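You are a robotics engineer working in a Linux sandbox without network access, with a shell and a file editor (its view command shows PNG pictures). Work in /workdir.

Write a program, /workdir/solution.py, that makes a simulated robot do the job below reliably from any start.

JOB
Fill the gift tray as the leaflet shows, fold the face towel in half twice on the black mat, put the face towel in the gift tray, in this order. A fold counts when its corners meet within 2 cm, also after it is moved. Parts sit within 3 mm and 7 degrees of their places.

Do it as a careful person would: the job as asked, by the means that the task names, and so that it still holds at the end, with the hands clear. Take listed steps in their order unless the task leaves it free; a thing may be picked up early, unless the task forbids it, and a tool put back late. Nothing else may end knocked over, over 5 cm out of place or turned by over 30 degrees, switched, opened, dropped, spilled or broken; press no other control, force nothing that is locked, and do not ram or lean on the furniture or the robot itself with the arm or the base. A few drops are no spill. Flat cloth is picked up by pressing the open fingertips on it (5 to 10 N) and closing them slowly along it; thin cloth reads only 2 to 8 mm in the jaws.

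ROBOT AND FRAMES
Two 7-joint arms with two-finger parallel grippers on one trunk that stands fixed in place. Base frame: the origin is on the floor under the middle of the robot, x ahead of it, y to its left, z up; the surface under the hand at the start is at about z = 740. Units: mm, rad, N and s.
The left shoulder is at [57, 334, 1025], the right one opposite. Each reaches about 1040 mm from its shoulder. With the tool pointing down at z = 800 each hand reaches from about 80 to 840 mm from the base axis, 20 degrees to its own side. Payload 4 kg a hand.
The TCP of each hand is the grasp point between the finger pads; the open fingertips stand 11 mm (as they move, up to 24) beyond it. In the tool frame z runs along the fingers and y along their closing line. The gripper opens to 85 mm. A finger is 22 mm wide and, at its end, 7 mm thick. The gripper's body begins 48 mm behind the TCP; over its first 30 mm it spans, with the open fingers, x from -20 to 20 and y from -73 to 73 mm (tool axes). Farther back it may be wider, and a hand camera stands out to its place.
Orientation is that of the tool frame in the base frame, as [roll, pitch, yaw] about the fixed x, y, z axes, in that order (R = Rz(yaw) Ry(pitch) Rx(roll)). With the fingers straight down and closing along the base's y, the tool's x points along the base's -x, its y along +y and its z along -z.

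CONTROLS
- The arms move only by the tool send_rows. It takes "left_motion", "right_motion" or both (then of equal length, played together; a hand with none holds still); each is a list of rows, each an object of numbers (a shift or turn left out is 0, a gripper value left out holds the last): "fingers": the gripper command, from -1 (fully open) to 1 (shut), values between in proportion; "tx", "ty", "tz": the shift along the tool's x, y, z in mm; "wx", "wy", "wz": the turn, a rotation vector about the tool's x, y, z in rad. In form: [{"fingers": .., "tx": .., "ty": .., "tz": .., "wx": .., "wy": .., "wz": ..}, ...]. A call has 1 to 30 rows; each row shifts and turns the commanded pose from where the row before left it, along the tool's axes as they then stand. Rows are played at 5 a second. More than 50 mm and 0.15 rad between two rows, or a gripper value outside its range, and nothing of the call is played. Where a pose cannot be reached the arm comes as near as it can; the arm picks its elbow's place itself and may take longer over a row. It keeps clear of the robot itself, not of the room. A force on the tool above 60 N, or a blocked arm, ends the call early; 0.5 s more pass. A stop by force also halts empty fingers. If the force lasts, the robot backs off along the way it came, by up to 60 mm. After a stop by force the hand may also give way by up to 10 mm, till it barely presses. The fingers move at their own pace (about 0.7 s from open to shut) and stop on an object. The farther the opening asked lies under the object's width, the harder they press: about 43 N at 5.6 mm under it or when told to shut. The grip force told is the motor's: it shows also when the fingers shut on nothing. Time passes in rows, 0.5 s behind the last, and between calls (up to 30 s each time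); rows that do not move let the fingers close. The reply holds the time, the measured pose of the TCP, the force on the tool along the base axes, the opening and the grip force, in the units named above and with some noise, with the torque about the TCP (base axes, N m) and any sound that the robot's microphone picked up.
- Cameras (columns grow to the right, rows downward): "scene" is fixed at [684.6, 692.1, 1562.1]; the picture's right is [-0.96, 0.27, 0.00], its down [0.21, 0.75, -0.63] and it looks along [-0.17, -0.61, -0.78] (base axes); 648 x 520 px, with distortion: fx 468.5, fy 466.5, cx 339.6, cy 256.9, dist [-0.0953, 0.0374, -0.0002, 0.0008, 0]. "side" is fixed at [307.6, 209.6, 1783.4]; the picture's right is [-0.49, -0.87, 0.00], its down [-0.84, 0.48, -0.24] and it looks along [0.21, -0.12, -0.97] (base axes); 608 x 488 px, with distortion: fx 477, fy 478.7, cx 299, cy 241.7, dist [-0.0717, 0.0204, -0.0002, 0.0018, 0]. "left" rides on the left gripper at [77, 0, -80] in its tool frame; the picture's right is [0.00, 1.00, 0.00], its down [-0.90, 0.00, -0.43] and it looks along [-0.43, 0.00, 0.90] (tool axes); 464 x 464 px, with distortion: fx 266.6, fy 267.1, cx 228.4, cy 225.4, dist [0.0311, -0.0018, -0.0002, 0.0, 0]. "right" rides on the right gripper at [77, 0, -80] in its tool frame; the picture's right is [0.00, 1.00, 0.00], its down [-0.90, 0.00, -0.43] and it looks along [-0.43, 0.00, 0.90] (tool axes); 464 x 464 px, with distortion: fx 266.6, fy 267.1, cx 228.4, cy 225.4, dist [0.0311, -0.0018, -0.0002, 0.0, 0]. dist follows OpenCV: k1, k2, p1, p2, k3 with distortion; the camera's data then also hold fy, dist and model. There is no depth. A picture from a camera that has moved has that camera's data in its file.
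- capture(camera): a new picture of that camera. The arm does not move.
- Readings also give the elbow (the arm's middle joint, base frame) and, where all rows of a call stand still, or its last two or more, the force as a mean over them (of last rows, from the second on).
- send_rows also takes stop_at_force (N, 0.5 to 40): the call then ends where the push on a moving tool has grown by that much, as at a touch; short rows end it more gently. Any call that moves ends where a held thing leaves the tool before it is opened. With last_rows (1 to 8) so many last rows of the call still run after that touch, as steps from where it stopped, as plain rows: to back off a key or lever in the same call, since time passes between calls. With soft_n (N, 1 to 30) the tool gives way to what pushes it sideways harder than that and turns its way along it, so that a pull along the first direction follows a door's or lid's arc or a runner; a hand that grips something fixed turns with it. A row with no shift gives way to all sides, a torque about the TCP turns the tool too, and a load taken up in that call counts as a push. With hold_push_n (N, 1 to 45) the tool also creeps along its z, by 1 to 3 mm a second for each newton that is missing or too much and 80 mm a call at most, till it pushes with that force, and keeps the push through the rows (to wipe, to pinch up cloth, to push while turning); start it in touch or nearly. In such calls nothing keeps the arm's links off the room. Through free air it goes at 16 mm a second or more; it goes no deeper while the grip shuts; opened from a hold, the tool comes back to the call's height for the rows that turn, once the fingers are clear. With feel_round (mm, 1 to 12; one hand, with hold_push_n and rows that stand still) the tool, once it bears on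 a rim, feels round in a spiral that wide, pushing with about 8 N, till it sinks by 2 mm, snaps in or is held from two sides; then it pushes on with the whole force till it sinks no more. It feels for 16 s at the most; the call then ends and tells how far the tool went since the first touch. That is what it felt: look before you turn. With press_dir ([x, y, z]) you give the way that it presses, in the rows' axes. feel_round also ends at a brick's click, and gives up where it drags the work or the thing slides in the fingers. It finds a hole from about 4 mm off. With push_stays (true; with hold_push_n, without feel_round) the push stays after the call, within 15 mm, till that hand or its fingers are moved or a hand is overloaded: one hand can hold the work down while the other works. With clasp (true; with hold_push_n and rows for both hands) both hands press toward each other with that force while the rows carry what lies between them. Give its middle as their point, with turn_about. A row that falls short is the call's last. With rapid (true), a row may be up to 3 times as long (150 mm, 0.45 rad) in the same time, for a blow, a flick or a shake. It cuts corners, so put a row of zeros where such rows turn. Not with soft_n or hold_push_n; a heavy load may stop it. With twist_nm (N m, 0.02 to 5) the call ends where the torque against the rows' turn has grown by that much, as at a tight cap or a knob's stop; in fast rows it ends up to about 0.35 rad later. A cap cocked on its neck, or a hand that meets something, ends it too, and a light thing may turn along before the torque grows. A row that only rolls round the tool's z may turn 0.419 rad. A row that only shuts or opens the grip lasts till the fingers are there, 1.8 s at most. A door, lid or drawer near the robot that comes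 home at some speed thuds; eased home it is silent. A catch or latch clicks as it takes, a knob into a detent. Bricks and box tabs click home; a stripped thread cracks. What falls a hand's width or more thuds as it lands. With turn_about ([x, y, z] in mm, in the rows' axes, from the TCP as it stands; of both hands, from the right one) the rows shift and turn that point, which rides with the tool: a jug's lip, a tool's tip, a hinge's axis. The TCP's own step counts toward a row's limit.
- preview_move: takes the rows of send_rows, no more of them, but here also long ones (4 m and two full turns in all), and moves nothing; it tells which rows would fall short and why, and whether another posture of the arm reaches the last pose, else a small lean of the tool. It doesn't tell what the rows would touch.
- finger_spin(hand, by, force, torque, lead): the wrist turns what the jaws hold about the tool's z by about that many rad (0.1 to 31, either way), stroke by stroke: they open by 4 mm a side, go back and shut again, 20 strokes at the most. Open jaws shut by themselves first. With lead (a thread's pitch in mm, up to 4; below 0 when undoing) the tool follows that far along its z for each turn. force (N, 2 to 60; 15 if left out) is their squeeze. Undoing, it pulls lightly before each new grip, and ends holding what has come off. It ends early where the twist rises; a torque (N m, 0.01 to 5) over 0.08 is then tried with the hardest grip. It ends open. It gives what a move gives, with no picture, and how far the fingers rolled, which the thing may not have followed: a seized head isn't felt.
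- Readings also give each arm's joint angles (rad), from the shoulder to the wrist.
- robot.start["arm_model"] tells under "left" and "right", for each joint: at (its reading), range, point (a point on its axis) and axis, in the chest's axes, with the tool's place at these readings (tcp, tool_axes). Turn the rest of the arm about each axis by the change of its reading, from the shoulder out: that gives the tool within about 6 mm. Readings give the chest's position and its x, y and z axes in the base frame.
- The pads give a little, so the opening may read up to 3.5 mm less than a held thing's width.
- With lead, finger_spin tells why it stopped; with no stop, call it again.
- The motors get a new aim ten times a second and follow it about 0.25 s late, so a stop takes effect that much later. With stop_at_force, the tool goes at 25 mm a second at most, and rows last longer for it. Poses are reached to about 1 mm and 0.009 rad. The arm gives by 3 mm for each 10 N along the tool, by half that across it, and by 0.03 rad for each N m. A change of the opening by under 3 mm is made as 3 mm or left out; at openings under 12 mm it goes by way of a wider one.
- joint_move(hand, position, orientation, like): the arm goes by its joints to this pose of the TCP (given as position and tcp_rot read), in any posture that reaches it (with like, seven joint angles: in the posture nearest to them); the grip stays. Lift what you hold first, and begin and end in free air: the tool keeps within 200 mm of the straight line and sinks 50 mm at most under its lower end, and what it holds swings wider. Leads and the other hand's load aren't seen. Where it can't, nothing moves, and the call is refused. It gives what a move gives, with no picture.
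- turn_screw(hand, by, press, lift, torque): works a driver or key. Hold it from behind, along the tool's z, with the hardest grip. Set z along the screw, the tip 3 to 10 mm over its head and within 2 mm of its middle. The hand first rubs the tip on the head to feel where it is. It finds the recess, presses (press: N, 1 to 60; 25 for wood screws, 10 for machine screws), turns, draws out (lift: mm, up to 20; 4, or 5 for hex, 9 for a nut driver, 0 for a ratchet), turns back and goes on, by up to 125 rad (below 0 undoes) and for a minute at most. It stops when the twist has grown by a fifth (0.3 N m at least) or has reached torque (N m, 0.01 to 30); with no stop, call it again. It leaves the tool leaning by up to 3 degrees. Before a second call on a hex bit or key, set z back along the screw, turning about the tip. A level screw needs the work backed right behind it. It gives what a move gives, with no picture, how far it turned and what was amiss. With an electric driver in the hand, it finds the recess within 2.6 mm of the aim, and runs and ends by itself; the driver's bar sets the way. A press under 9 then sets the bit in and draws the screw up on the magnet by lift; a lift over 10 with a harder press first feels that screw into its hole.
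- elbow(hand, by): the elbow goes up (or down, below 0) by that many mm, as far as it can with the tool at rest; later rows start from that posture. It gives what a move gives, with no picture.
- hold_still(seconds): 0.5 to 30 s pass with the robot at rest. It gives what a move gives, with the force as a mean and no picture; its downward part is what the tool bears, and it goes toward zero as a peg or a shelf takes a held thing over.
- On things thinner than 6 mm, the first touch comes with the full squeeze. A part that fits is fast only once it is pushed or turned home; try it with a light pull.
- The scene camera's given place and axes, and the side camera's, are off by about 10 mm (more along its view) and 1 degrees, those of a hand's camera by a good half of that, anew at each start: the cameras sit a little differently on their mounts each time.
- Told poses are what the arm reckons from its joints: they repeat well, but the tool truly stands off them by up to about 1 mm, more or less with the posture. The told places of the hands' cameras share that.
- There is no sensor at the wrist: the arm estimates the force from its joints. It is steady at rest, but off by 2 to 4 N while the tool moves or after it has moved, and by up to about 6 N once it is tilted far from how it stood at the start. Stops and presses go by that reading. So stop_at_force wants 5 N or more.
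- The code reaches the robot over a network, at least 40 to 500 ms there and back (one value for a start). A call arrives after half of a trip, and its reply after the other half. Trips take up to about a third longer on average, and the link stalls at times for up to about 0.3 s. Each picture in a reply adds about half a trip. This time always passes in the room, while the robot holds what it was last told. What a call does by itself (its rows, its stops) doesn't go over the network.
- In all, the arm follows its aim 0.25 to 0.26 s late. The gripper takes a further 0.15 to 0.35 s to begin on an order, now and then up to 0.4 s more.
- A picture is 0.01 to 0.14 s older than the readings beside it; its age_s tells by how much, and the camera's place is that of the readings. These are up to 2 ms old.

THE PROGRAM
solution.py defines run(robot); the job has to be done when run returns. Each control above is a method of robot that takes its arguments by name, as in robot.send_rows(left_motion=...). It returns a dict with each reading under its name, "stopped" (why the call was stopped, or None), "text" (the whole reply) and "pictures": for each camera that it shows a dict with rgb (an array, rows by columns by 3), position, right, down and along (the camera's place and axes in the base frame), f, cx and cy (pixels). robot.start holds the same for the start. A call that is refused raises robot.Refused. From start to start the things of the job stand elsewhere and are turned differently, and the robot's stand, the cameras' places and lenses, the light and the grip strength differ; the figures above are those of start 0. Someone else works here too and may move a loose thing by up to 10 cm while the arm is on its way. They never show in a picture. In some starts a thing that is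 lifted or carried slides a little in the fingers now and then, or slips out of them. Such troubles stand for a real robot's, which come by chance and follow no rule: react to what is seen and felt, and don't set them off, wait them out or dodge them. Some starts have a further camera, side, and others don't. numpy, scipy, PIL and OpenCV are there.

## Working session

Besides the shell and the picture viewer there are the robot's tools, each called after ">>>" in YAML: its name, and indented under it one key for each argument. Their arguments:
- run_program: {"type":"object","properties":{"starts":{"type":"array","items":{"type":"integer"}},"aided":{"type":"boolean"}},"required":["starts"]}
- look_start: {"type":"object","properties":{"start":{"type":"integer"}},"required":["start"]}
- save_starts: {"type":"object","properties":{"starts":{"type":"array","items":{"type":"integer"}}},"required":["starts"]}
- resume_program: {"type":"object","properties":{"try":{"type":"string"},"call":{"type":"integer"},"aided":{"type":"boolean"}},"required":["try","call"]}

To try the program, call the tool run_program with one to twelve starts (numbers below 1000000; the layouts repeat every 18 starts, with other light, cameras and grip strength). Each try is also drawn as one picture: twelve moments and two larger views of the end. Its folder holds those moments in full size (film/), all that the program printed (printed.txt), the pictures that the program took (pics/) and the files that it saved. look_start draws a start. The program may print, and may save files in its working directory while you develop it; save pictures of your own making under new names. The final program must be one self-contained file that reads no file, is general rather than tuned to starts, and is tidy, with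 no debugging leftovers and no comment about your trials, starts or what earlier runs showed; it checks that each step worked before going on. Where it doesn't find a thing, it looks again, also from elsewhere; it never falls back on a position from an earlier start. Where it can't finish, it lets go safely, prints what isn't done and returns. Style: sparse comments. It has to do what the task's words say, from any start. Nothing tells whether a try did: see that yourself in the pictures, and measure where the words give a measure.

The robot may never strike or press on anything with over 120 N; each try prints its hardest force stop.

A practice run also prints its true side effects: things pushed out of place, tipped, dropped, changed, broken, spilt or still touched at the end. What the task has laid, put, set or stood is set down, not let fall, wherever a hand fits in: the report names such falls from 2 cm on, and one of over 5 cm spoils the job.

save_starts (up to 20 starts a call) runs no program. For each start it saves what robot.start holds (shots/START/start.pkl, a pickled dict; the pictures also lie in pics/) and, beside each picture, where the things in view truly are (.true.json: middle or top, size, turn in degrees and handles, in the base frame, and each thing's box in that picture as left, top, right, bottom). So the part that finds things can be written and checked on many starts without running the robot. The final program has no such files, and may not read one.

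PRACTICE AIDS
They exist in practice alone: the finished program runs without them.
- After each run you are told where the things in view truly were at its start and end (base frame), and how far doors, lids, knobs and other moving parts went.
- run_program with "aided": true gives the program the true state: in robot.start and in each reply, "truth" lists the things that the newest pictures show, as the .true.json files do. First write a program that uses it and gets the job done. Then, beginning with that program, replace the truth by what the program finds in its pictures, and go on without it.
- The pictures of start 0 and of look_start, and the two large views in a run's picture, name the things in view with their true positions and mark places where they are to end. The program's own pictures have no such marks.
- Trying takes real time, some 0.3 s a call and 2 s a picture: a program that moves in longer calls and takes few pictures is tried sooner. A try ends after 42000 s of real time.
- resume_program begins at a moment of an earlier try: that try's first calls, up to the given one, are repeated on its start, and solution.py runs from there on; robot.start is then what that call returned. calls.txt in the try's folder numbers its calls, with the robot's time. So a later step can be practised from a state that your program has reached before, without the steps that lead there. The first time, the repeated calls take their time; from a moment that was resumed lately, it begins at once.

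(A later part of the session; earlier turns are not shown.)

>>> run_program:
  starts: [3,5,6,7]
  aided: true

```text
start 3: the program ran to its end; ended at 673 s after 309 calls; force stops 0; side effects: none; picture: runs/021_start3/film.png
truly, at the start (base frame, mm): gift tray middle [522.0, -100.0, 757.0], turned 176.0 degrees; face cream jar middle [550.0, 367.0, 762.0], turned 24.0 degrees; serum bottle middle [709.0, 163.0, 784.0], turned -111.0 degrees; wrapped soap middle [411.0, 393.0, 765.0], turned -135.0 degrees; lip balm middle [492.0, 439.0, 773.0], turned 109.0 degrees; roll-on perfume middle [660.0, 388.0, 780.0], turned -154.0 degrees; face towel middle [542.0, 227.0, 764.0], its own corners [[480.0, 208.0, 745.0], [559.0, 125.0, 747.0], [629.0, 344.0, 746.0], [463.0, 192.0, 790.0]], 30% lying open; black mat top [525.0, 130.0, 742.0], turned 90.0 degrees; gift tray top [524.0, -67.0, 747.0], turned -4.0 degrees; saddle hook middle [456.0, 535.0, 771.0], turned -90.0 degrees; rack post middle [605.0, 555.0, 818.0], turned 90.0 degrees; saddle hook middle [456.0, 580.0, 771.0], turned -90.0 degrees; hook holder middle [478.0, 580.0, 760.0], turned -90.0 degrees; yellow nail polish middle [456.0, -405.0, 774.0], turned -90.0 degrees; rack post middle [605.0, 625.0, 818.0], turned 90.0 degrees; blue nail polish middle [522.0, -405.0, 774.0], turned -90.0 degrees
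truly, at the end (base frame, mm): gift tray middle [522.0, -100.0, 757.0], turned 176.0 degrees; face cream jar middle [581.0, -221.0, 774.0], turned 35.0 degrees; serum bottle middle [439.0, -214.0, 797.0], turned -99.0 degrees; wrapped soap middle [506.0, -217.0, 777.0], turned 176.0 degrees; lip balm middle [537.0, -220.0, 786.0], turned 120.0 degrees; roll-on perfume middle [474.0, -216.0, 792.0], turned -142.0 degrees; face towel middle [514.0, -86.0, 761.0], its own corners [[575.0, 5.0, 751.0], [572.0, -26.0, 757.0], [564.0, 3.0, 761.0], [570.0, -9.0, 767.0]], 26% lying open; black mat top [525.0, 130.0, 742.0], turned 90.0 degrees; gift tray top [524.0, -67.0, 747.0], turned -4.0 degrees; saddle hook middle [456.0, 535.0, 771.0], turned -90.0 degrees; saddle hook middle [456.0, 580.0, 771.0], turned -90.0 degrees; rack post middle [605.0, 555.0, 818.0], turned 90.0 degrees; hook holder middle [478.0, 580.0, 760.0], turned -90.0 degrees; gift tray leaflet middle [878.0, 85.0, 873.0], turned -100.0 degrees; blue nail polish middle [522.0, -405.0, 774.0], turned -90.0 degrees; cream foundation bottle middle [654.0, -405.0, 776.0], turned -90.0 degrees

start 5: the program ran to its end; ended at 796 s after 387 calls; force stops 0; side effects: none; picture: runs/021_start5/film.png
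truly, at the start (base frame, mm): gift tray middle [580.0, -205.0, 756.0], turned 109.0 degrees; face cream jar middle [484.0, 408.0, 762.0], turned 98.0 degrees; serum bottle middle [702.0, 334.0, 784.0], turned -96.0 degrees; wrapped soap middle [603.0, 354.0, 765.0], turned -63.0 degrees; lip balm middle [546.0, 332.0, 773.0], turned 15.0 degrees; roll-on perfume middle [678.0, 385.0, 780.0], turned 13.0 degrees; face towel middle [546.0, 150.0, 760.0], its own corners [[470.0, 143.0, 745.0], [538.0, 49.0, 746.0], [664.0, 240.0, 745.0], [439.0, 163.0, 769.0]], 31% lying open; black mat top [575.0, 80.0, 742.0], turned 90.0 degrees; gift tray top [610.0, -194.0, 746.0], turned -71.0 degrees; notched bar middle [430.0, 775.0, 749.0], turned -90.0 degrees; hook rack sign middle [495.0, 775.0, 766.0], turned -90.0 degrees; saddle hook middle [506.0, 575.0, 771.0], turned -90.0 degrees; saddle hook middle [506.0, 530.0, 771.0], turned -90.0 degrees; hook holder middle [528.0, 530.0, 760.0], turned -90.0 degrees; saddle hook middle [506.0, 485.0, 771.0], turned -90.0 degrees; yellow nail polish middle [506.0, -455.0, 774.0], turned -90.0 degrees
truly, at the end (base frame, mm): gift tray middle [579.0, -205.0, 756.0], turned 109.0 degrees; face cream jar middle [490.0, -307.0, 774.0], turned 58.0 degrees; serum bottle middle [443.0, -174.0, 798.0], turned -136.0 degrees; wrapped soap middle [465.0, -236.0, 778.0], turned -70.0 degrees; lip balm middle [475.0, -265.0, 786.0], turned -25.0 degrees; roll-on perfume middle [455.0, -206.0, 793.0], turned -28.0 degrees; face towel middle [609.0, -194.0, 759.0], its own corners [[698.0, -219.0, 759.0], [708.0, -208.0, 752.0], [701.0, -201.0, 773.0], [714.0, -209.0, 756.0]], 27% lying open; black mat top [575.0, 80.0, 742.0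], turned 90.0 degrees; gift tray top [610.0, -194.0, 746.0], turned -71.0 degrees; saddle hook middle [506.0, 485.0, 771.0], turned -90.0 degrees; saddle hook middle [506.0, 530.0, 771.0], turned -90.0 degrees; hook holder middle [528.0, 530.0, 760.0], turned -90.0 degrees; saddle hook middle [506.0, 575.0, 771.0], turned -90.0 degrees; beige foundation bottle middle [638.0, -455.0, 776.0], turned -90.0 degrees; rack post middle [655.0, 505.0, 818.0], turned 90.0 degrees; cream foundation bottle middle [704.0, -455.0, 776.0], turned -90.0 degrees
face towel: the towel's corner is not where it was
face towel: the towel's corner is not where it was

start 6: the program ran to its end; ended at 2406 s after 955 calls; force stops 0; side effects: none; picture: runs/021_start6/film.png
truly, at the start (base frame, mm): gift tray middle [542.0, -226.0, 756.0], turned 79.0 degrees; face cream jar middle [562.0, 367.0, 762.0], turned -72.0 degrees; serum bottle middle [465.0, 363.0, 784.0], turned 45.0 degrees; wrapped soap middle [412.0, 354.0, 765.0], turned -11.0 degrees; lip balm middle [620.0, 310.0, 773.0], turned -19.0 degrees; roll-on perfume middle [675.0, 378.0, 780.0], turned -180.0 degrees; face towel middle [520.0, 81.0, 761.0], its own corners [[448.0, 63.0, 745.0], [521.0, -24.0, 748.0], [649.0, 167.0, 746.0], [408.0, 129.0, 762.0]], 35% lying open; black mat top [525.0, 80.0, 742.0], turned 90.0 degrees; gift tray top [574.0, -232.0, 746.0], turned -101.0 degrees; blue nail polish middle [522.0, -455.0, 774.0], turned -90.0 degrees; yellow nail polish middle [456.0, -455.0, 774.0], turned -90.0 degrees; beige foundation bottle middle [588.0, -455.0, 776.0], turned -90.0 degrees; lipstick cap middle [390.0, -455.0, 760.0], turned 90.0 degrees; saddle hook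 middle [456.0, 485.0, 771.0], turned -90.0 degrees; cream foundation bottle middle [654.0, -455.0, 776.0], turned -90.0 degrees; rack post middle [605.0, 505.0, 818.0], turned 90.0 degrees
truly, at the end (base frame, mm): gift tray middle [542.0, -226.0, 756.0], turned 79.0 degrees; face cream jar middle [414.0, -269.0, 774.0], turned -143.0 degrees; serum bottle middle [440.0, -131.0, 798.0], turned -43.0 degrees; wrapped soap middle [428.0, -195.0, 778.0], turned -101.0 degrees; lip balm middle [422.0, -227.0, 786.0], turned -90.0 degrees; roll-on perfume middle [434.0, -165.0, 794.0], turned 94.0 degrees; face towel middle [585.0, -227.0, 759.0], its own corners [[647.0, -301.0, 753.0], [673.0, -290.0, 750.0], [648.0, -288.0, 774.0], [663.0, -296.0, 754.0]], 27% lying open; black mat top [525.0, 80.0, 742.0], turned 90.0 degrees; gift tray top [574.0, -232.0, 746.0], turned -101.0 degrees; saddle hook middle [456.0, 485.0, 771.0], turned -90.0 degrees; beige foundation bottle middle [588.0, -455.0, 776.0], turned -90.0 degrees; cream foundation bottle middle [654.0, -455.0, 776.0], turned -90.0 degrees; saddle hook middle [456.0, 530.0, 771.0], turned -90.0 degrees; rack post middle [605.0, 505.0, 818.0], turned 90.0 degrees; blue nail polish middle [522.0, -455.0, 774.0], turned -90.0 degrees; hook holder middle [477.0, 530.0, 760.0], turned -90.0 degrees
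face towel: the fingers did not get hold of the towel
face towel: its corners do not meet
face towel: the towel's corner is not where it was
face towel: the towel's corner is not where it was
face towel: its corners do not meet

start 7: the program ran to its end; ended at 1986 s after 830 calls; force stops 0; side effects: none; picture: runs/021_start7/film.png
truly, at the start (base frame, mm): gift tray middle [547.0, -275.0, 757.0], turned 43.0 degrees; face cream jar middle [343.0, 90.0, 763.0], turned 162.0 degrees; serum bottle middle [602.0, 237.0, 784.0], turned -104.0 degrees; wrapped soap middle [454.0, 261.0, 765.0], turned 54.0 degrees; lip balm middle [346.0, 259.0, 773.0], turned 58.0 degrees; roll-on perfume middle [540.0, 212.0, 780.0], turned 48.0 degrees; face towel middle [586.0, 7.0, 762.0], its own corners [[522.0, -30.0, 745.0], [625.0, -83.0, 748.0], [653.0, 141.0, 747.0], [523.0, -19.0, 795.0]], 30% lying open; black mat top [525.0, -20.0, 742.0], turned 90.0 degrees; gift tray top [569.0, -299.0, 746.0], turned -137.0 degrees; saddle hook middle [456.0, 385.0, 771.0], turned -90.0 degrees; rack post middle [605.0, 405.0, 818.0], turned 90.0 degrees; saddle hook middle [456.0, 430.0, 771.0], turned -90.0 degrees; hook holder middle [478.0, 430.0, 760.0], turned -90.0 degrees; gift tray leaflet middle [853.0, 25.0, 873.0], turned -88.0 degrees; rack post middle [605.0, 475.0, 818.0], turned 90.0 degrees; saddle hook middle [456.0, 475.0, 771.0], turned -90.0 degrees
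truly, at the end (base frame, mm): gift tray middle [547.0, -275.0, 757.0], turned 43.0 degrees; face cream jar middle [418.0, -234.0, 776.0], turned 39.0 degrees; serum bottle middle [522.0, -138.0, 798.0], turned 148.0 degrees; wrapped soap middle [473.0, -183.0, 779.0], turned 44.0 degrees; lip balm middle [450.0, -205.0, 787.0], turned -80.0 degrees; roll-on perfume middle [497.0, -162.0, 794.0], turned -59.0 degrees; face towel middle [581.0, -306.0, 760.0], its own corners [[570.0, -381.0, 772.0], [607.0, -402.0, 766.0], [589.0, -412.0, 758.0], [567.0, -422.0, 750.0]], 29% lying open; black mat top [525.0, -20.0, 742.0], turned 90.0 degrees; gift tray top [569.0, -299.0, 747.0], turned -137.0 degrees; saddle hook middle [456.0, 385.0, 771.0], turned -90.0 degrees; saddle hook middle [456.0, 430.0, 771.0], turned -90.0 degrees; rack post middle [605.0, 405.0, 818.0], turned 90.0 degrees; saddle hook middle [456.0, 475.0, 771.0], turned -90.0 degrees; hook holder middle [478.0, 430.0, 760.0], turned -90.0 degrees; rack post middle [605.0, 475.0, 818.0], turned 90.0 degrees; beige foundation bottle middle [588.0, -555.0, 776.0], turned -90.0 degrees
face towel: its corners do not meet
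face towel: its corners do not meet
face towel: it slipped out of the fingers
face towel: the towel's corner is not where it was
face towel: its corners do not meet
face towel: the towel's corner is not where it was
face towel: the towel's corner is not where it was
face towel: its corners do not meet
Not done: the face towel does not lie folded in the tray
```

```bash
cd /workdir && for s in 3 5; do echo "=== $s"; grep -vE "tray \[|spot |measure|took|held|  in |sits|calibrated" runs/021_start$s/log.txt | cut -c1-260; done
```

```text
=== 3
  34.0 relay face cream jar 4.98 ('left', array([548.25, 367.21, 781.57,   1.57,  -0.  ,  -0.  ]), 0.0)
  58.9    down [-0.02 -0.3  -0.27 -0.    0.    0.  ]
  98.4 relay lip balm 6.65 ('left', array([493.04, 439.61, 783.87,   1.31,   0.03,   0.1 ]), 0.0)
 127.5    down [ 0.38 -0.1  -0.17 -0.   -0.   -0.  ]
 169.6 relay wrapped soap 5.15 ('left', array([410.19, 392.39, 780.39,   0.79,  -0.  ,  -0.  ]), 0.0)
 194.2    down [ 0.28  0.2  -0.09 -0.   -0.    0.  ]
 238.0 relay roll-on perfume 4.81 ('left', array([662.88, 386.83, 785.18,   1.31,  -0.  ,  -0.  ]), 0.0)
 267.2    down [-0.02  0.1  -0.28 -0.   -0.   -0.  ]
 312.3 relay serum bottle 5.37 ('left', array([712.37, 159.55, 791.29,   0.  ,  -0.  ,   0.  ]), 0.0)
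 342.2    down [-0.22 -0.8  -0.19  0.   -0.   -0.01]
 390.0 overview 28152.32 [[507, 92], [702, 178], [628, 346], [433, 261]] [<630,345 @-118 f2.5>, <440,264 @-26 f3.1>, <651,256 @153 f15.0>, <563,119 @80 f17.9>, <491,161 @67 f20.3>] TRUE [[480,208,745],[559,125,747],[629,344,746],[463,192,790]] open 0.3 top 816
 394.4 corner left <630,345 @-118 f2.5> <629,344 @-120 f1.4> nearest C off [-0. -0.] z 746.0
 404.1    pinch left [620.1 321.5 768.4] [0. 0.] 769.2 w 3.5 38.9
 418.7 tail [444.22 157.45] 96.19 <437,156 @80 f7.6> TRUE [[444,157,745],[595,339,745],[403,476,955],[435,446,743]] open 0.42 top 955.0 sides [236,316,216,289]
 422.8 corner right <437,156 @80 f7.6> <439,155 @81 f6.9> nearest A off [-5. -2.] z 745.0
 433.7    pinch right [443.2 184.6 766.2] [0.01 0.  ] 767.6 w 6.4 24.3
 441.2 diagonal 381.3 [-0.1 -3.8  1.6] [-0.6  1.3  0.5] TRUE [[491,36,988],[509,157,840],[480,445,1000],[467,301,801]] open 0.26 top 1008.0 sides [192,331,246,325]
 457.8 overview 48807.68 [[467, 64], [681, 65], [680, 457], [465, 456]] [<463,284 @-2 f1.5>, <645,460 @-100 f2.1>, <542,154 @19 f5.6>] TRUE [[639,34,779],[540,159,747],[645,459,747],[464,284,745]] open 0.53 top 800.0 sides [163,318,252,307]
 457.8    side <645,460 @-100 f2.1> <542,154 @19 f5.6> 27.57 0.12
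 470.3 overview 57606.4 [[495, 2], [722, 26], [676, 459], [449, 435]] [<463,284 @-1 f1.7>, <647,459 @-99 f2.6>, <682,17 @74 f5.3>, <542,154 @21 f7.3>] TRUE [[681,24,745],[539,159,747],[647,458,746],[464,284,745]] open 0.63 top 767.0 sides [196,318,253,339]
 472.6 overview 57003.52 [[492, 4], [719, 26], [677, 459], [451, 437]] [<463,284 @0 f1.6>, <647,459 @-99 f2.0>, <683,18 @77 f5.1>, <712,33 @141 f6.9>, <539,159 @12 f9.2>] TRUE [[681,24,745],[539,159,747],[647,458,746],[464,284,745]] open 0.63 top 767.0 sides [
 472.6    side <463,284 @0 f1.6> <683,18 @77 f5.1> 4.93 0.87
 472.6    side <463,284 @0 f1.6> <712,33 @141 f6.9> 2.87 0.84
 477.6 corner left <463,284 @0 f1.6> <462,285 @-0 f1.4> nearest D off [-2.  1.] z 745.0
 490.4    pinch left [486.6 278.9 768.5] [ 0. -0.] 769.7 w 4.5 30.3
 493.7 corner right <683,18 @77 f5.1> <683,19 @77 f3.8> nearest A off [ 2. -5.] z 745.0
 503.7    pinch right [684.5  43.  770.3] [0.03 0.01] 770.6 w 4.0 38.5
 510.9 edge 312.3 [-0.2 -1.9  0.7] [0.9 1.3 1.3] TRUE [[627,89,1023],[638,89,807],[622,439,800],[623,432,1026]] open 0.13 top 1043.0 sides [216,350,226,343]
 531.4 overview 90405.12 [[380, 79], [643, 79], [643, 439], [380, 439]] [<636,81 @135 f1.4>, <635,439 @-132 f1.5>, <381,436 @-44 f4.1>, <381,81 @44 f4.2>] TRUE [[382,85,745],[634,83,745],[635,439,746],[382,431,743]] open 0.98 top 751.0 sides [252,356,253,346]
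 531.4    flat? [<381,81 @44 f4.2>, <636,81 @135 f1.4>, <635,439 @-132 f1.5>, <381,436 @-44 f4.1>] [5.07 8.59 4.31 4.98] 1.03 [-15.95   1.91]
 535.3 corner left <635,439 @-132 f1.5> <634,438 @-133 f0.9> nearest C off [-1. -1.] z 746.0
 545.0    pinch left [622.  418.2 766.4] [-0.  0.] 767.1 w 4.5 29.8
 548.8 corner right <636,81 @135 f1.4> <637,84 @135 f1.7> nearest B off [ 1. -2.] z 745.0
 557.9    pinch right [624.  104.2 768.8] [-0. -0.] 769.4 w 4.0 32.9
 565.0    creep -1.11 -13.18 [464.9 417. ] [465.6 104.2] TRUE [[404,85,749],[466,87,757],[466,431,768],[402,433,743]] open 0.5 top 771.0 sides [63,344,69,348]
 565.0 folding [464.9 417.  781.3] [465.6 104.2 781.2]
 580.2 overview 45962.24 [[400, 78], [532, 76], [536, 443], [404, 444]] [<405,438 @-45 f2.0>, <401,84 @43 f2.0>, <528,74 @130 f3.4>, <530,439 @-136 f5.6>] TRUE [[402,85,745],[408,90,761],[407,435,750],[404,434,743]] open 0.5 top 761.0 sides [18,345,8,349]
 580.2 STRIP [131.47 366.38] 357.9 [126.46 124.82] 0.95 AB 8 CD 3 AD 349 BC 345 AC 350 BD 344 B-A [ 6  5 16] C-D [3 1 7] D-A [  2 349  -2]
 594.6    pinch left [457.2 425.2 765.1] [-0.  -0.1] 769.2 w 6.7 20.3
 594.6    pinched TRUE [[405,101,745],[413,107,760],[415,435,769],[413,445,743]] open 0.48 top 772.0 sides [18,328,28,344]
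 599.5    lower corner [401.54 101.37] <403,100 @45 f1.1> TRUE [[406,103,745],[413,109,760],[407,234,876],[418,258,854]] open 0.28 top 897.0 sides [18,171,34,190]
 603.1    creep 5.58 [456.4 150.6] TRUE [[406,103,745],[412,110,756],[409,153,786],[425,180,775]] open 0.26 top 811.0 sides [14,53,33,85]
 605.9    creep 0.27 [456.4 145.4] TRUE [[406,104,745],[411,110,755],[410,147,787],[431,174,782]] open 0.25 top 811.0 sides [13,49,35,83]
 605.9 folding [456.4 145.4 794.4]
 620.7 overview 23733.76 [[402, 88], [534, 88], [535, 278], [402, 279]] [<531,96 @138 f1.6>, <536,273 @-138 f2.8>, <401,280 @-46 f3.1>, <418,88 @60 f5.9>] TRUE [[406,104,745],[411,109,751],[415,88,755],[404,107,764]] open 0.27 top 783.0 sides [9,22,24,19]
 620.7 PACKET [132.8 190.4] 187.3 [128.   130.37] 0.94 AB 7 CD 22 AD 4 BC 21 AC 18 BD 7 B-A [5 5 6] C-D [ 11 -19  -9] D-A [-2  3 19]
 639.2    pinch right [455.4 103.5 770.1] [-0.01  0.28] 775.2 w 12.8 31.3
 639.2    pinched TRUE [[412,94,749],[416,101,757],[424,93,767],[412,115,787]] open 0.24 top 787.0 sides [11,15,32,43] AB 8 CD 25 AD 21 BC 11 AC 12 BD 15 B-A [4 7 8] C-D [ 12 -22 -20] D-A [ 0 21 38]
 650.7    hanging TRUE [[564,-132,1018],[564,-148,1023],[557,-137,1042],[556,-161,1054]] open 0.09 top 1054.0 sides [17,23,27,47] AB 16 CD 24 AD 30 BC 13 AC 9 BD 15 B-A [  0 -16   5] C-D [  1  24 -12] D-A [ -8 -29  36]
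 657.4    laid [-0.4 -0.1  5.1] TRUE [[570,-24,766],[569,-30,761],[557,-16,785],[561,-47,799]] open 0.23 top 804.0 sides [8,30,34,41] AB 6 CD 31 AD 25 BC 18 AC 15 BD 19 B-A [-1 -6 -5] C-D [ -4  31 -14] D-A [ -9 -23  33]
 672.0 overview 23632.64 [[454, -183], [590, -172], [575, 9], [439, -2]] [<574,4 @-134 f0.8>, <443,-6 @-40 f1.5>, <590,-172 @141 f2.2>, <453,-175 @43 f2.4>] TRUE [[575,5,751],[572,-26,757],[564,3,761],[570,-9,767]] open 0.26 top 787.0 sides [32,30,15,22]
 672.0 PACKET [136.02 181.65] 180.02 [133.46 133.3 ] 0.96 AB 31 CD 13 AD 15 BC 30 AC 11 BD 17 B-A [ -3 -31   6] C-D [-6 12 -6] D-A [ -5 -14  16]
=== 5
  39.0 relay face cream jar 11.79 ('left', array([483.71, 408.44, 781.57,   1.31,   0.05,   0.19]), 0.0)
  65.2    down [ 0.8  -0.39  0.13 -0.   -0.   -0.  ]
 101.8 relay lip balm 5.21 ('left', array([545.6 , 332.3 , 783.87,   0.52,  -0.  ,  -0.  ]), 0.0)
 124.4    down [-0.6   0.01  0.13  0.    0.   -0.  ]
 161.7 relay wrapped soap 5.31 ('left', array([605.74, 355.39, 783.78,   0.39,  -0.  ,  -0.  ]), 0.0)
 184.4    down [ 0.8  -0.19  0.22  0.   -0.   -0.  ]
 222.8 relay roll-on perfume 8.07 ('left', array([679.42, 387.49, 785.18,   1.57,   0.  ,  -0.  ]), 0.0)
 247.2    down [ 0.5  -0.09  0.52  0.   -0.    0.  ]
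 281.8 relay serum bottle 4.86 ('left', array([707.68, 336.99, 791.29,   1.31,  -0.  ,  -0.  ]), 0.0)
 308.8    down [-0.1  -0.19 -0.49  0.    0.    0.  ]
 351.5 overview 29748.48 [[454, 34], [687, 62], [665, 246], [432, 218]] [<664,241 @-131 f2.0>, <453,222 @-49 f2.0>, <541,44 @71 f11.6>, <442,165 @11 f12.7>, <660,157 @129 f30.3>] TRUE [[470,143,745],[538,49,746],[664,240,745],[439,163,769]] open 0.31 top 806.0
 355.1 corner left <664,241 @-131 f2.0> <663,241 @-135 f0.1> nearest C off [-1.  1.] z 745.0
 362.3    pinch left [649.  221.5 768.7] [-0.  0.] 769.2 w 4.5 38.7
 374.5 tail [606.18 115.33] 87.99 <607,112 @101 f2.2> TRUE [[607,113,745],[580,304,743],[446,408,941],[504,379,743]] open 0.29 top 955.0 sides [193,261,208,285]
 378.9 corner right <607,112 @101 f2.2> <607,114 @105 f6.8> nearest A off [-0.  1.] z 745.0
 390.1    pinch right [600.6 138.3 769.2] [ 0. -0.] 770.5 w 4.5 25.0
 396.7 diagonal 383.1 [-2.1  0.2  0.2] [1.3 1.9 0.5] TRUE [[532,-20,986],[544,122,803],[526,395,987],[526,242,814]] open 0.24 top 1001.0 sides [232,330,231,313]
 412.2 overview 54200.32 [[529, 2], [732, 7], [722, 408], [519, 404]] [<521,238 @-2 f1.1>, <523,123 @8 f3.0>, <706,412 @-102 f4.1>] TRUE [[681,-19,753],[526,123,752],[702,409,747],[522,239,745]] open 0.6 top 766.0 sides [210,336,248,303]
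 412.2    side <706,412 @-102 f4.1> <523,123 @8 f3.0> 7.92 0.24
 424.7 overview 56725.76 [[530, -38], [733, -32], [721, 409], [518, 404]] [<520,238 @-2 f1.3>, <522,123 @8 f3.0>, <704,414 @-100 f5.2>, <713,-34 @99 f8.6>, <732,-18 @146 f10.0>] TRUE [[710,-34,745],[526,124,752],[702,409,747],[522,239,745]] open 0.62 top 759.0
 424.7    side <520,238 @-2 f1.3> <713,-34 @99 f8.6> 16.37 0.69
 424.7    side <520,238 @-2 f1.3> <732,-18 @146 f10.0> 17.66 0.94
 424.7    side <704,414 @-100 f5.2> <522,123 @8 f3.0> 6.65 0.24
 429.1 corner left <520,238 @-2 f1.3> <519,240 @-4 f2.1> nearest D off [-3.  1.] z 745.0
 438.4    pinch left [543.2 234.2 768.3] [0. 0.] 769.3 w 3.9 38.8
 441.7 corner right <732,-18 @146 f10.0> None nearest A off [22. 16.] z 745.0
 441.7 PRINT face towel: the towel's corner is not where it was
 457.4 overview 56989.44 [[531, -42], [735, -32], [714, 406], [510, 396]] [<514,233 @-0 f1.7>, <523,123 @8 f2.4>, <691,406 @-92 f6.0>, <711,-34 @97 f6.8>, <732,-15 @151 f10.0>] TRUE [[710,-34,745],[526,124,752],[693,408,743],[518,232,745]] open 0.62 top 758.0 
 457.4    side <514,233 @-0 f1.7> <711,-34 @97 f6.8> 17.87 0.51
 457.4    side <514,233 @-0 f1.7> <732,-15 @151 f10.0> 19.59 0.9
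 457.4    side <691,406 @-92 f6.0> <523,123 @8 f2.4> 21.06 0.22
 461.8 corner left <514,233 @-0 f1.7> <513,237 @-3 f3.3> nearest D off [-5.  5.] z 745.0
 474.6    pinch left [537.1 231.3 768.6] [0.01 0.  ] 769.0 w 4.5 24.1
 477.9 corner right <732,-15 @151 f10.0> None nearest A off [22. 19.] z 745.0
 477.9 PRINT face towel: the towel's corner is not where it was
 492.8 overview 57053.44 [[530, -44], [736, -31], [711, 405], [504, 393]] [<510,228 @0 f1.8>, <522,124 @7 f2.7>, <685,408 @-92 f4.8>, <712,-34 @97 f7.9>] TRUE [[710,-34,745],[526,124,752],[685,407,743],[513,227,745]] open 0.62 top 758.0 sides [243,325,249,327]
 492.8    side <510,228 @0 f1.8> <712,-34 @97 f7.9> 19.18 0.51
 492.8    side <685,408 @-92 f4.8> <522,124 @7 f2.7> 22.26 0.2
 497.2 corner left <685,408 @-92 f4.8> <683,410 @-90 f4.1> nearest C off [-2.  3.] z 743.0
 505.7    pinch left [684.7 386.  766.6] [-0. -0.] 767.2 w 3.9 39.0
 518.7 tail [663.88 126.74] 79.69 <670,123 @119 f6.6> TRUE [[666,125,745],[450,259,753],[455,409,941],[482,364,743]] open 0.35 top 955.0 sides [254,241,205,302]
 522.7 corner right <670,123 @119 f6.6> <664,125 @118 f10.4> nearest A off [-2. -0.] z 745.0
 533.2    pinch right [648.8 148.7 770.2] [0.1  0.08] 769.9 w 5.7 38.6
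 540.1 diagonal 381.0 [-1.2  0.6  0.9] [1.4 1.6 0.2] TRUE [[535,-35,987],[539,115,801],[531,391,985],[549,240,815]] open 0.26 top 1004.0 sides [239,332,228,325]
 555.8 overview 53268.48 [[509, 10], [713, 7], [719, 403], [515, 406]] [<509,245 @-7 f1.6>, <507,120 @10 f2.3>, <709,408 @-108 f7.0>] TRUE [[685,-36,754],[510,121,754],[704,404,748],[511,245,745]] open 0.59 top 771.0 sides [235,343,250,331]
 555.8    side <509,245 @-7 f1.6> <690,-24 @90 f0.0> 25.07 0.94
 555.8    side <709,408 @-108 f7.0> <507,120 @10 f2.3> 1.82 0.26
 560.2 corner left <509,245 @-7 f1.6> <508,247 @-8 f1.3> nearest D off [-3.  2.] z 745.0
 567.2    pinch left [532.5 239.3 768.2] [0. 0.] 769.4 w 4.5 24.5
 573.4 edge 310.0 [-1.2 -3.4  0.5] [0.5 3.5 1.5] TRUE [[674,-48,1024],[670,-37,828],[661,314,799],[674,307,1026]] open 0.14 top 1041.0 sides [196,352,227,355]
 591.7 overview 84144.64 [[434, -42], [697, -42], [696, 317], [433, 316]] [<687,317 @-130 f1.6>, <433,303 @-40 f2.8>, <663,-44 @123 f3.2>, <435,-40 @57 f14.7>] TRUE [[436,-35,759],[661,-39,745],[689,316,743],[434,300,745]] open 0.91 top 768.0 sides [225,356,25
 591.7    side <687,317 @-130 f1.6> <663,-44 @123 f3.2> 11.93 0.98
 595.0 corner left <687,317 @-130 f1.6> <689,318 @-133 f1.6> nearest C off [-0.  2.] z 743.0
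 603.3    pinch left [675.  297.4 767.7] [-0. -0.] 768.7 w 4.5 38.7
 606.9 corner right <663,-44 @123 f3.2> <664,-41 @125 f2.2> nearest B off [ 1. -3.] z 745.0
 615.3    pinch right [653.5 -19.4 768.9] [-0. -0.] 769.8 w 3.9 38.7
 621.2 edge 312.5 [-2.2  1.   0.1] [1.5 0.3 1.5] TRUE [[680,-43,800],[680,-36,1025],[678,313,1024],[677,309,802]] open 0.15 top 1040.0 sides [225,349,222,352]
 643.5 overview 90371.84 [[429, -46], [694, -44], [691, 316], [426, 314]] [<686,-46 @131 f1.2>, <427,313 @-46 f1.5>, <681,312 @-131 f2.0>, <430,-37 @44 f3.0>] TRUE [[684,-44,745],[434,-35,758],[428,312,750],[679,311,751]] open 0.99 top 758.0 sides [250,347,251
 643.5    flat? [<430,-37 @44 f3.0>, <686,-46 @131 f1.2>, <681,312 @-131 f2.0>, <427,313 @-46 f1.5>] [ 6.37  7.81  3.85 -0.34] 1.03 [-19.7   -1.17]
 646.9 corner left <681,312 @-131 f2.0> <679,312 @-134 f2.5> nearest D off [-0.  1.] z 751.0
 655.6    pinch left [667.3 289.4 768.4] [ 0. -0.] 772.3 w 3.3 39.2
 658.9 corner right <686,-46 @131 f1.2> <687,-41 @134 f1.2> nearest A off [ 0. -1.] z 745.0
 666.8    pinch right [673.7 -21.  769. ] [-0.  0.] 769.6 w 4.5 29.3
 673.2    creep 43.75 23.53 [510.4 285.8] [516.1 -22.2] TRUE [[519,-42,756],[465,-41,759],[451,317,748],[510,304,779]] open 0.57 top 779.0 sides [54,358,68,347]
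 675.6    creep 7.66 -0.25 [479.5 285.3] [493.5 -23.1] TRUE [[496,-42,756],[456,-39,758],[449,317,749],[480,304,778]] open 0.52 top 778.0 sides [40,356,44,347]
 678.0    creep 3.57 -4.04 [471.9 284.8] [493.2 -22.9] TRUE [[496,-42,756],[458,-39,758],[449,316,750],[472,303,778]] open 0.51 top 778.0 sides [38,355,38,347]
 680.4 folding [468.5 285.3 781.6] [493.4 -22.8 782. ]
 693.3 overview 46269.44 [[453, -49], [587, -44], [572, 326], [438, 320]] [<457,-44 @50 f1.5>, <569,328 @-127 f3.9>, <583,-46 @134 f4.2>, <440,306 @-34 f6.7>] TRUE [[459,-39,762],[458,-40,754],[450,317,743],[439,304,747]] open 0.52 top 762.0 sides [8,357,17,34
 693.3 STRIP [133.78 369.59] 355.63 [125.94 131.89] 0.94 AB 1 CD 17 AD 344 BC 357 AC 356 BD 345 B-A [-1 -1 -8] C-D [11 13 -4] D-A [-20 343 -15]
 706.8    pinch left [492.7 301.6 767.4] [ 0.  -0.1] 770.8 w 7.2 18.7
 706.8    pinched TRUE [[455,-24,762],[454,-24,755],[458,316,746],[443,307,777]] open 0.49 top 779.0 sides [7,340,36,332]
 711.1    lower corner [453.9  -22.73] <455,-30 @50 f1.8> TRUE [[454,-22,763],[454,-23,755],[463,122,860],[450,107,893]] open 0.29 top 893.0 sides [8,179,39,183]
 714.2    creep 5.89 [504.6  24.8] TRUE [[453,-22,761],[453,-23,754],[468,39,773],[455,15,804]] open 0.26 top 804.0 sides [7,67,41,57]
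 716.4    creep -0.42 [504.6  18.7] TRUE [[453,-22,761],[453,-23,753],[468,32,773],[455,8,804]] open 0.26 top 804.0 sides [8,60,41,52]
 716.4 folding [504.6  18.7 795.2]
 726.6 overview 23710.72 [[452, -38], [586, -30], [575, 158], [441, 150]] [<576,152 @-134 f1.2>, <586,-25 @143 f1.3>, <453,-37 @47 f2.8>, <444,152 @-45 f3.1>] TRUE [[451,-22,754],[451,-23,748],[464,-27,766],[455,-35,760]] open 0.27 top 782.0 sides [6,23,13,15]
 726.6 PACKET [133.78 188.1 ] 184.15 [129.89 129.45] 0.94 AB 1 CD 12 AD 14 BC 14 AC 14 BD 13 B-A [ 0 -1 -6] C-D [9 8 6] D-A [  4 -13   6]
 743.3    pinch right [505.5 -17.3 770.4] [-0.01  0.28] 774.3 w 12.3 36.6
 743.3    pinched TRUE [[463,-26,762],[467,-32,754],[489,-19,792],[470,-34,768]] open 0.24 top 792.0 sides [11,46,34,12] AB 7 CD 24 AD 11 BC 26 AC 27 BD 4 B-A [ 4 -6 -8] C-D [19 15 24] D-A [ 7 -8  6]
 756.5    hanging TRUE [[571,-255,1021],[559,-268,1008],[549,-236,1059],[569,-243,1039]] open 0.09 top 1059.0 sides [22,61,29,22] AB 18 CD 21 AD 12 BC 34 AC 29 BD 27 B-A [-12 -13 -13] C-D [-20   7  20] D-A [-2 12 18]
 762.6    laid [-0.7  0.8  7.8] TRUE [[673,-218,771],[691,-199,767],[654,-196,807],[673,-206,787]] open 0.23 top 807.0 sides [26,55,29,20] AB 26 CD 21 AD 12 BC 37 AC 29 BD 19 B-A [18 19 -4] C-D [-19  10  20] D-A [ 0 12 16]
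 778.5 overview 24035.84 [[556, -292], [718, -199], [649, -80], [487, -173]] [<554,-286 @75 f1.2>, <491,-172 @-17 f2.0>, <646,-80 @-100 f3.0>, <709,-200 @167 f3.1>] TRUE [[692,-211,759],[701,-201,753],[693,-194,774],[707,-200,756]] open 0.27 top 790.0 sides [1
 778.5 PACKET [186.66 137.31] 185.59 [131.24 133.99] 0.94 AB 13 CD 15 AD 19 BC 11 AC 17 BD 6 B-A [ 9 10 -6] C-D [-14   6  18] D-A [15 11 -3]
 796.1 overview 23773.44 [[558, -296], [719, -211], [656, -91], [495, -176]] [<558,-294 @73 f1.5>, <498,-177 @-18 f2.2>, <716,-209 @167 f3.2>, <656,-89 @-106 f3.6>] TRUE [[698,-219,759],[708,-208,752],[701,-201,773],[714,-209,756]] open 0.27 top 781.0 sides [1
 796.1 PACKET [181.85 136.18] 181.09 [132.05 133.83] 0.96 AB 15 CD 15 AD 19 BC 10 AC 18 BD 6 B-A [10 11 -7] C-D [-13   8  17] D-A [16 10 -3]
```

View /workdir/runs/021_start3/film.png

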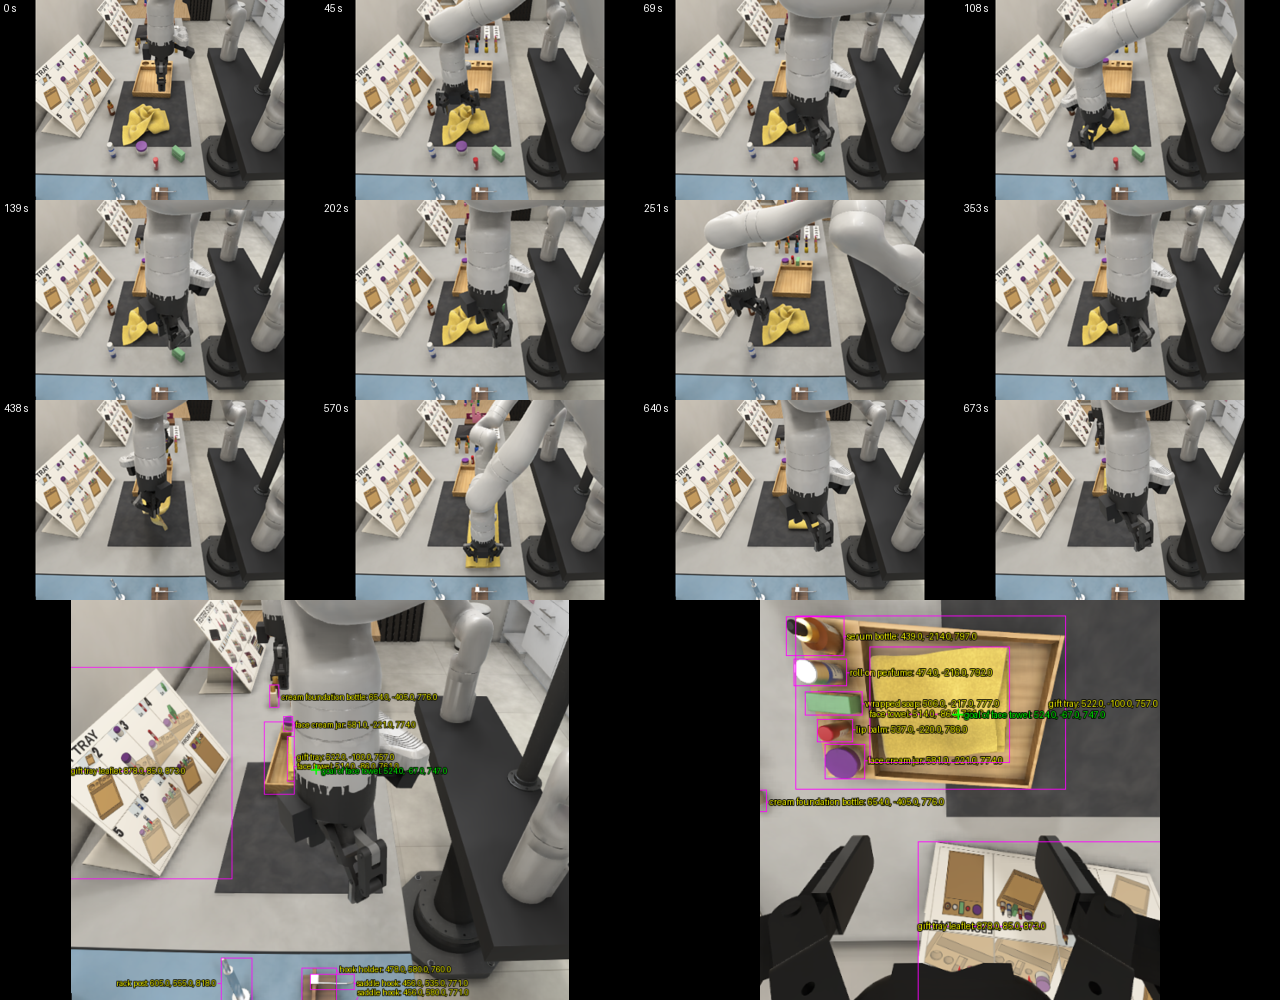

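```bash
cd /workdir && ls -la --time-style=full-iso runs/021_start*/log.txt runs/021_start*/film.png; for s in 6; do echo "=== $s"; grep -E "PRINT|STRIP|PACKET|creep|tail|flat\?|lower corner|laid|diagonal" runs/021_start$s/log.txt | cut -c1-230; done
```

```text
-rw-r--r-- 1 agent agent 1274659 1970-01-01 00:00:00.000000000 +0000 runs/021_start3/film.png
-rw-r--r-- 1 agent agent   12753 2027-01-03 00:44:29.563891917 +0000 runs/021_start3/log.txt
-rw-r--r-- 1 agent agent 1423487 1970-01-01 00:00:00.000000000 +0000 runs/021_start5/film.png
-rw-r--r-- 1 agent agent   16487 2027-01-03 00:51:52.119913074 +0000 runs/021_start5/log.txt
-rw-r--r-- 1 agent agent 1326225 1970-01-01 00:00:00.000000000 +0000 runs/021_start6/film.png
-rw-r--r-- 1 agent agent   43896 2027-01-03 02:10:16.616137978 +0000 runs/021_start6/log.txt
-rw-r--r-- 1 agent agent 1318324 1970-01-01 00:00:00.000000000 +0000 runs/021_start7/film.png
-rw-r--r-- 1 agent agent   38065 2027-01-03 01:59:03.152105782 +0000 runs/021_start7/log.txt
=== 6
 412.6 tail [514.   103.58] 90.16 <515,101 @102 f1.2> TRUE [[514,104,745],[458,254,747],[400,410,943],[415,342,743]] open 0.39 top 956.0 sides [160,257,212,258]
 438.9 diagonal 382.0 [-2.2 -0.2  0.2] [0.9 0.9 0.2] TRUE [[480,-52,986],[495,82,811],[477,358,986],[455,220,802]] open 0.31 top 1000.0 sides [221,327,231,329]
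 565.5    flat? [<397,-74 @42 f5.0>, <634,-73 @-178 f432.6>, <637,287 @-132 f1.3>, <381,279 @-45 f1.6>] [-13.45   9.46   5.41   3.63] 0.42 [-13.16   3.31]
 667.1 tail [602.38 127.83] 83.86 <605,125 @115 f1.2> TRUE [[411,405,937],[426,349,743],[603,128,748],[490,269,745]] open 0.37 top 951.0 sides [202,283,181,248]
 689.4 diagonal 381.8 [-0.3 -0.1  0.2] [0.5 0.3 0.6] TRUE [[485,351,983],[491,209,813],[482,-54,982],[503,82,795]] open 0.27 top 1010.0 sides [222,313,232,329]
 837.4 tail [525.17  97.52] 80.75 <528,95 @116 f1.0> TRUE [[513,261,745],[526,99,745],[445,389,743],[406,406,946]] open 0.45 top 957.0 sides [163,301,207,270]
 861.9 diagonal 381.2 [1.1 0.2 0. ] [1.2 1.1 0.7] TRUE [[497,82,802],[481,-51,986],[509,229,803],[481,354,990]] open 0.32 top 1002.0 sides [228,336,227,331]
1020.2 PRINT face towel: the fingers did not get hold of the towel
1089.2    flat? [<386,-72 @44 f4.3>, <638,-82 @130 f1.7>, <639,281 @-131 f1.9>, <386,282 @-47 f3.0>] [ 1.71 13.21  3.77  4.22] 1.04 [-13.16   0.75]
1121.6    creep 4.41 -4.56 [469.7 261.3] [469.4 -56.8] TRUE [[406,-72,745],[471,-74,759],[472,277,756],[409,279,747]] open 0.53 top 772.0 sides [67,351,64,351]
1124.8    creep 4.4 -3.61 [464.9 261.1] [469.2 -57. ] TRUE [[406,-72,745],[471,-74,759],[467,277,757],[404,276,747]] open 0.52 top 772.0 sides [67,351,64,348]
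1128.0    creep -5.06 -3.61 [460.7 261.3] [469.3 -56.8] TRUE [[406,-72,745],[471,-74,759],[463,277,757],[399,272,747]] open 0.52 top 773.0 sides [67,351,65,344]
1145.9 STRIP [137.35 369.81] 357.77 [125.41 128.82] 0.53 AB 8 CD 4 AD 343 BC 341 AC 342 BD 342 B-A [ 8  1 17] C-D [ 4 -1 11] D-A [ -6 343   0]
1145.9 PRINT face towel: its corners do not meet
1148.1    flat? [<406,-75 @44 f5.2>, <536,-86 @131 f3.2>, <527,289 @-129 f3.4>, <396,277 @-44 f2.8>] [-119.99   25.05 -118.87    2.46] 0.55 [-59.17   0.07]
1463.0 tail [596.98 150.23] 106.78 <597,147 @100 f2.1> TRUE [[448,176,745],[595,150,752],[314,362,743],[411,401,964]] open 0.45 top 964.0 sides [149,352,244,316]
1504.9 tail [515.24 134.85] 119.27 None TRUE [[356,439,787],[402,420,911],[411,132,745],[483,126,745]] open 0.39 top 954.0 sides [134,333,72,340]
1523.8 PRINT face towel: the towel's corner is not where it was
1570.3 tail [555.58 102.23] 75.16 <560,103 @123 f17.1> TRUE [[553,102,752],[520,275,745],[427,418,942],[413,370,743]] open 0.33 top 956.0 sides [176,261,205,302]
1590.3 diagonal 381.9 [ 1.4 -1.5  1.3] [ 0.5  0.7 -0.6] TRUE [[489,-64,1000],[497,76,812],[506,357,986],[493,210,816]] open 0.29 top 1017.0 sides [235,331,225,330]
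1647.8 tail [520.78 179.04] 159.15 <527,179 @141 f1.7> TRUE [[337,332,765],[427,413,943],[563,267,745],[525,182,745]] open 0.33 top 955.0 sides [215,281,93,241]
1687.9 tail [521.18 109.56] 93.44 <521,107 @105 f0.9> TRUE [[476,262,745],[520,109,747],[525,366,754],[401,407,939]] open 0.35 top 952.0 sides [159,257,226,254]
1710.7 diagonal 381.8 [-1.  -1.5  0.4] [-0.9  0.6 -1. ] TRUE [[497,79,811],[477,-53,987],[537,195,824],[478,356,985]] open 0.27 top 999.0 sides [221,303,235,328]
1799.5 PRINT face towel: the towel's corner is not where it was
1806.6    flat? [<394,-75 @36 f6.9>, <640,-80 @132 f2.4>, <639,284 @-133 f1.7>, <382,284 @-47 f4.1>] [-3.26 14.68  6.95  8.52] 0.39 [-11.64   1.69]
1860.7    flat? [<379,-74 @46 f1.0>, <629,-77 @178 f426.7>, <637,285 @-133 f1.3>, <377,282 @-46 f2.6>] [ 0.08 11.6  10.5   6.18] 0.41 [-19.77   2.45]
1978.4    flat? [<393,-74 @45 f0.9>, <652,-77 @134 f1.9>, <647,286 @-132 f2.8>, <390,279 @-45 f1.5>] [ 9.16 12.59  6.91  2.8 ] 1.04 [-4.92  1.77]
2010.3    creep 31.05 16.99 [474.7 262.8] [480.1 -58.1] TRUE [[483,-77,756],[427,-77,751],[421,280,747],[476,280,758]] open 0.54 top 771.0 sides [56,357,56,357]
2013.5    creep 0.5 -0.25 [445.1 262.1] [463.9 -58.5] TRUE [[467,-77,756],[422,-75,751],[408,274,747],[447,279,757]] open 0.52 top 771.0 sides [45,349,41,357]
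2029.7 STRIP [122.55 359.7 ] 243.9 [ 86.3  110.18] 0.53 AB 5 CD 4 AD 347 BC 351 AC 351 BD 348 B-A [-5 -1 -6] C-D [ -2   3 -10] D-A [-18 347   0]
2029.7 PRINT face towel: its corners do not meet
2032.0    flat? [<425,-81 @50 f1.4>, <551,-79 @136 f4.6>, <534,289 @-128 f7.6>, <409,279 @-44 f1.9>] [-124.45   18.37 -124.05   10.51] 0.55 [-45.66   0.31]
2089.4    flat? [<397,-71 @34 f8.2>, <523,-79 @132 f4.2>, <526,289 @-134 f4.0>, <394,284 @-43 f4.2>] [-123.18   17.9  -117.65    4.86] 0.52 [-65.6    4.62]
2143.3    flat? [<398,-68 @34 f14.9>, <524,-82 @129 f3.1>, <529,284 @-133 f1.6>, <395,274 @-38 f2.8>] [-123.88   16.28 -116.19   -7.29] 0.52 [-63.99   0.35]
2209.5    flat? [<404,-74 @39 f5.7>, <538,-58 @143 f2.1>, <497,294 @-124 f1.4>, <373,283 @-37 f4.1>] [-114.82    4.16 -125.35    7.78] 0.53 [-72.57   9.7 ]
2258.8    flat? [<380,-75 @46 f2.6>, <636,-81 @132 f1.0>, <637,282 @-132 f2.5>, <382,278 @-46 f0.7>] [ 6.57 12.82  6.02  3.21] 1.04 [-16.79  -0.68]
2292.5    creep 20.13 14.21 [464.5 262.6] [465.5 -58.8] TRUE [[466,-75,766],[415,-75,756],[411,280,747],[466,278,758]] open 0.53 top 771.0 sides [52,355,56,353]
2295.6    creep 14.0 0.39 [445.4 262.9] [451.7 -58.9] TRUE [[452,-74,766],[411,-74,755],[406,277,747],[447,279,757]] open 0.52 top 770.0 sides [42,351,42,353]
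2298.7    creep 8.54 -5.42 [430.9 262.7] [451.4 -58.8] TRUE [[451,-74,766],[413,-73,756],[398,275,747],[433,278,757]] open 0.51 top 770.0 sides [39,348,37,353]
2317.6 STRIP [133.44 369.93] 358.57 [124.88 130.18] 0.94 AB 4 CD 11 AD 351 BC 349 AC 353 BD 347 B-A [-2  4 -5] C-D [ 11   3 -13] D-A [-27 350   1]
2332.6    lower corner [411.14 -46.03] <408,-54 @50 f3.1> TRUE [[407,-48,757],[406,-44,752],[414,100,862],[406,104,875]] open 0.29 top 886.0 sides [6,181,16,192]
2336.0    creep 3.15 [456.5   0.1] TRUE [[407,-48,755],[405,-44,749],[416,12,773],[409,16,787]] open 0.26 top 803.0 sides [7,62,16,72]
2347.5 PACKET [131.93 185.17] 181.72 [129.48 128.45] 0.94 AB 4 CD 17 AD 6 BC 10 AC 12 BD 10 B-A [-1  4 -6] C-D [ 9 15  6] D-A [-1 -6  9]
2387.4    laid [-2.2 -1.  11.8] TRUE [[618,-284,788],[625,-273,784],[595,-269,805],[620,-283,805]] open 0.2 top 818.0 sides [14,37,29,17] AB 13 CD 29 AD 2 BC 30 AC 27 BD 11 B-A [ 7 11 -4] C-D [-25  14   0] D-A [ 2  1 17]
2405.3 PACKET [180.54 140.09] 175.45 [133.67 133.32] 0.93 AB 28 CD 17 AD 17 BC 25 AC 13 BD 12 B-A [26 11 -3] C-D [-15   8  20] D-A [16  5  1]
```

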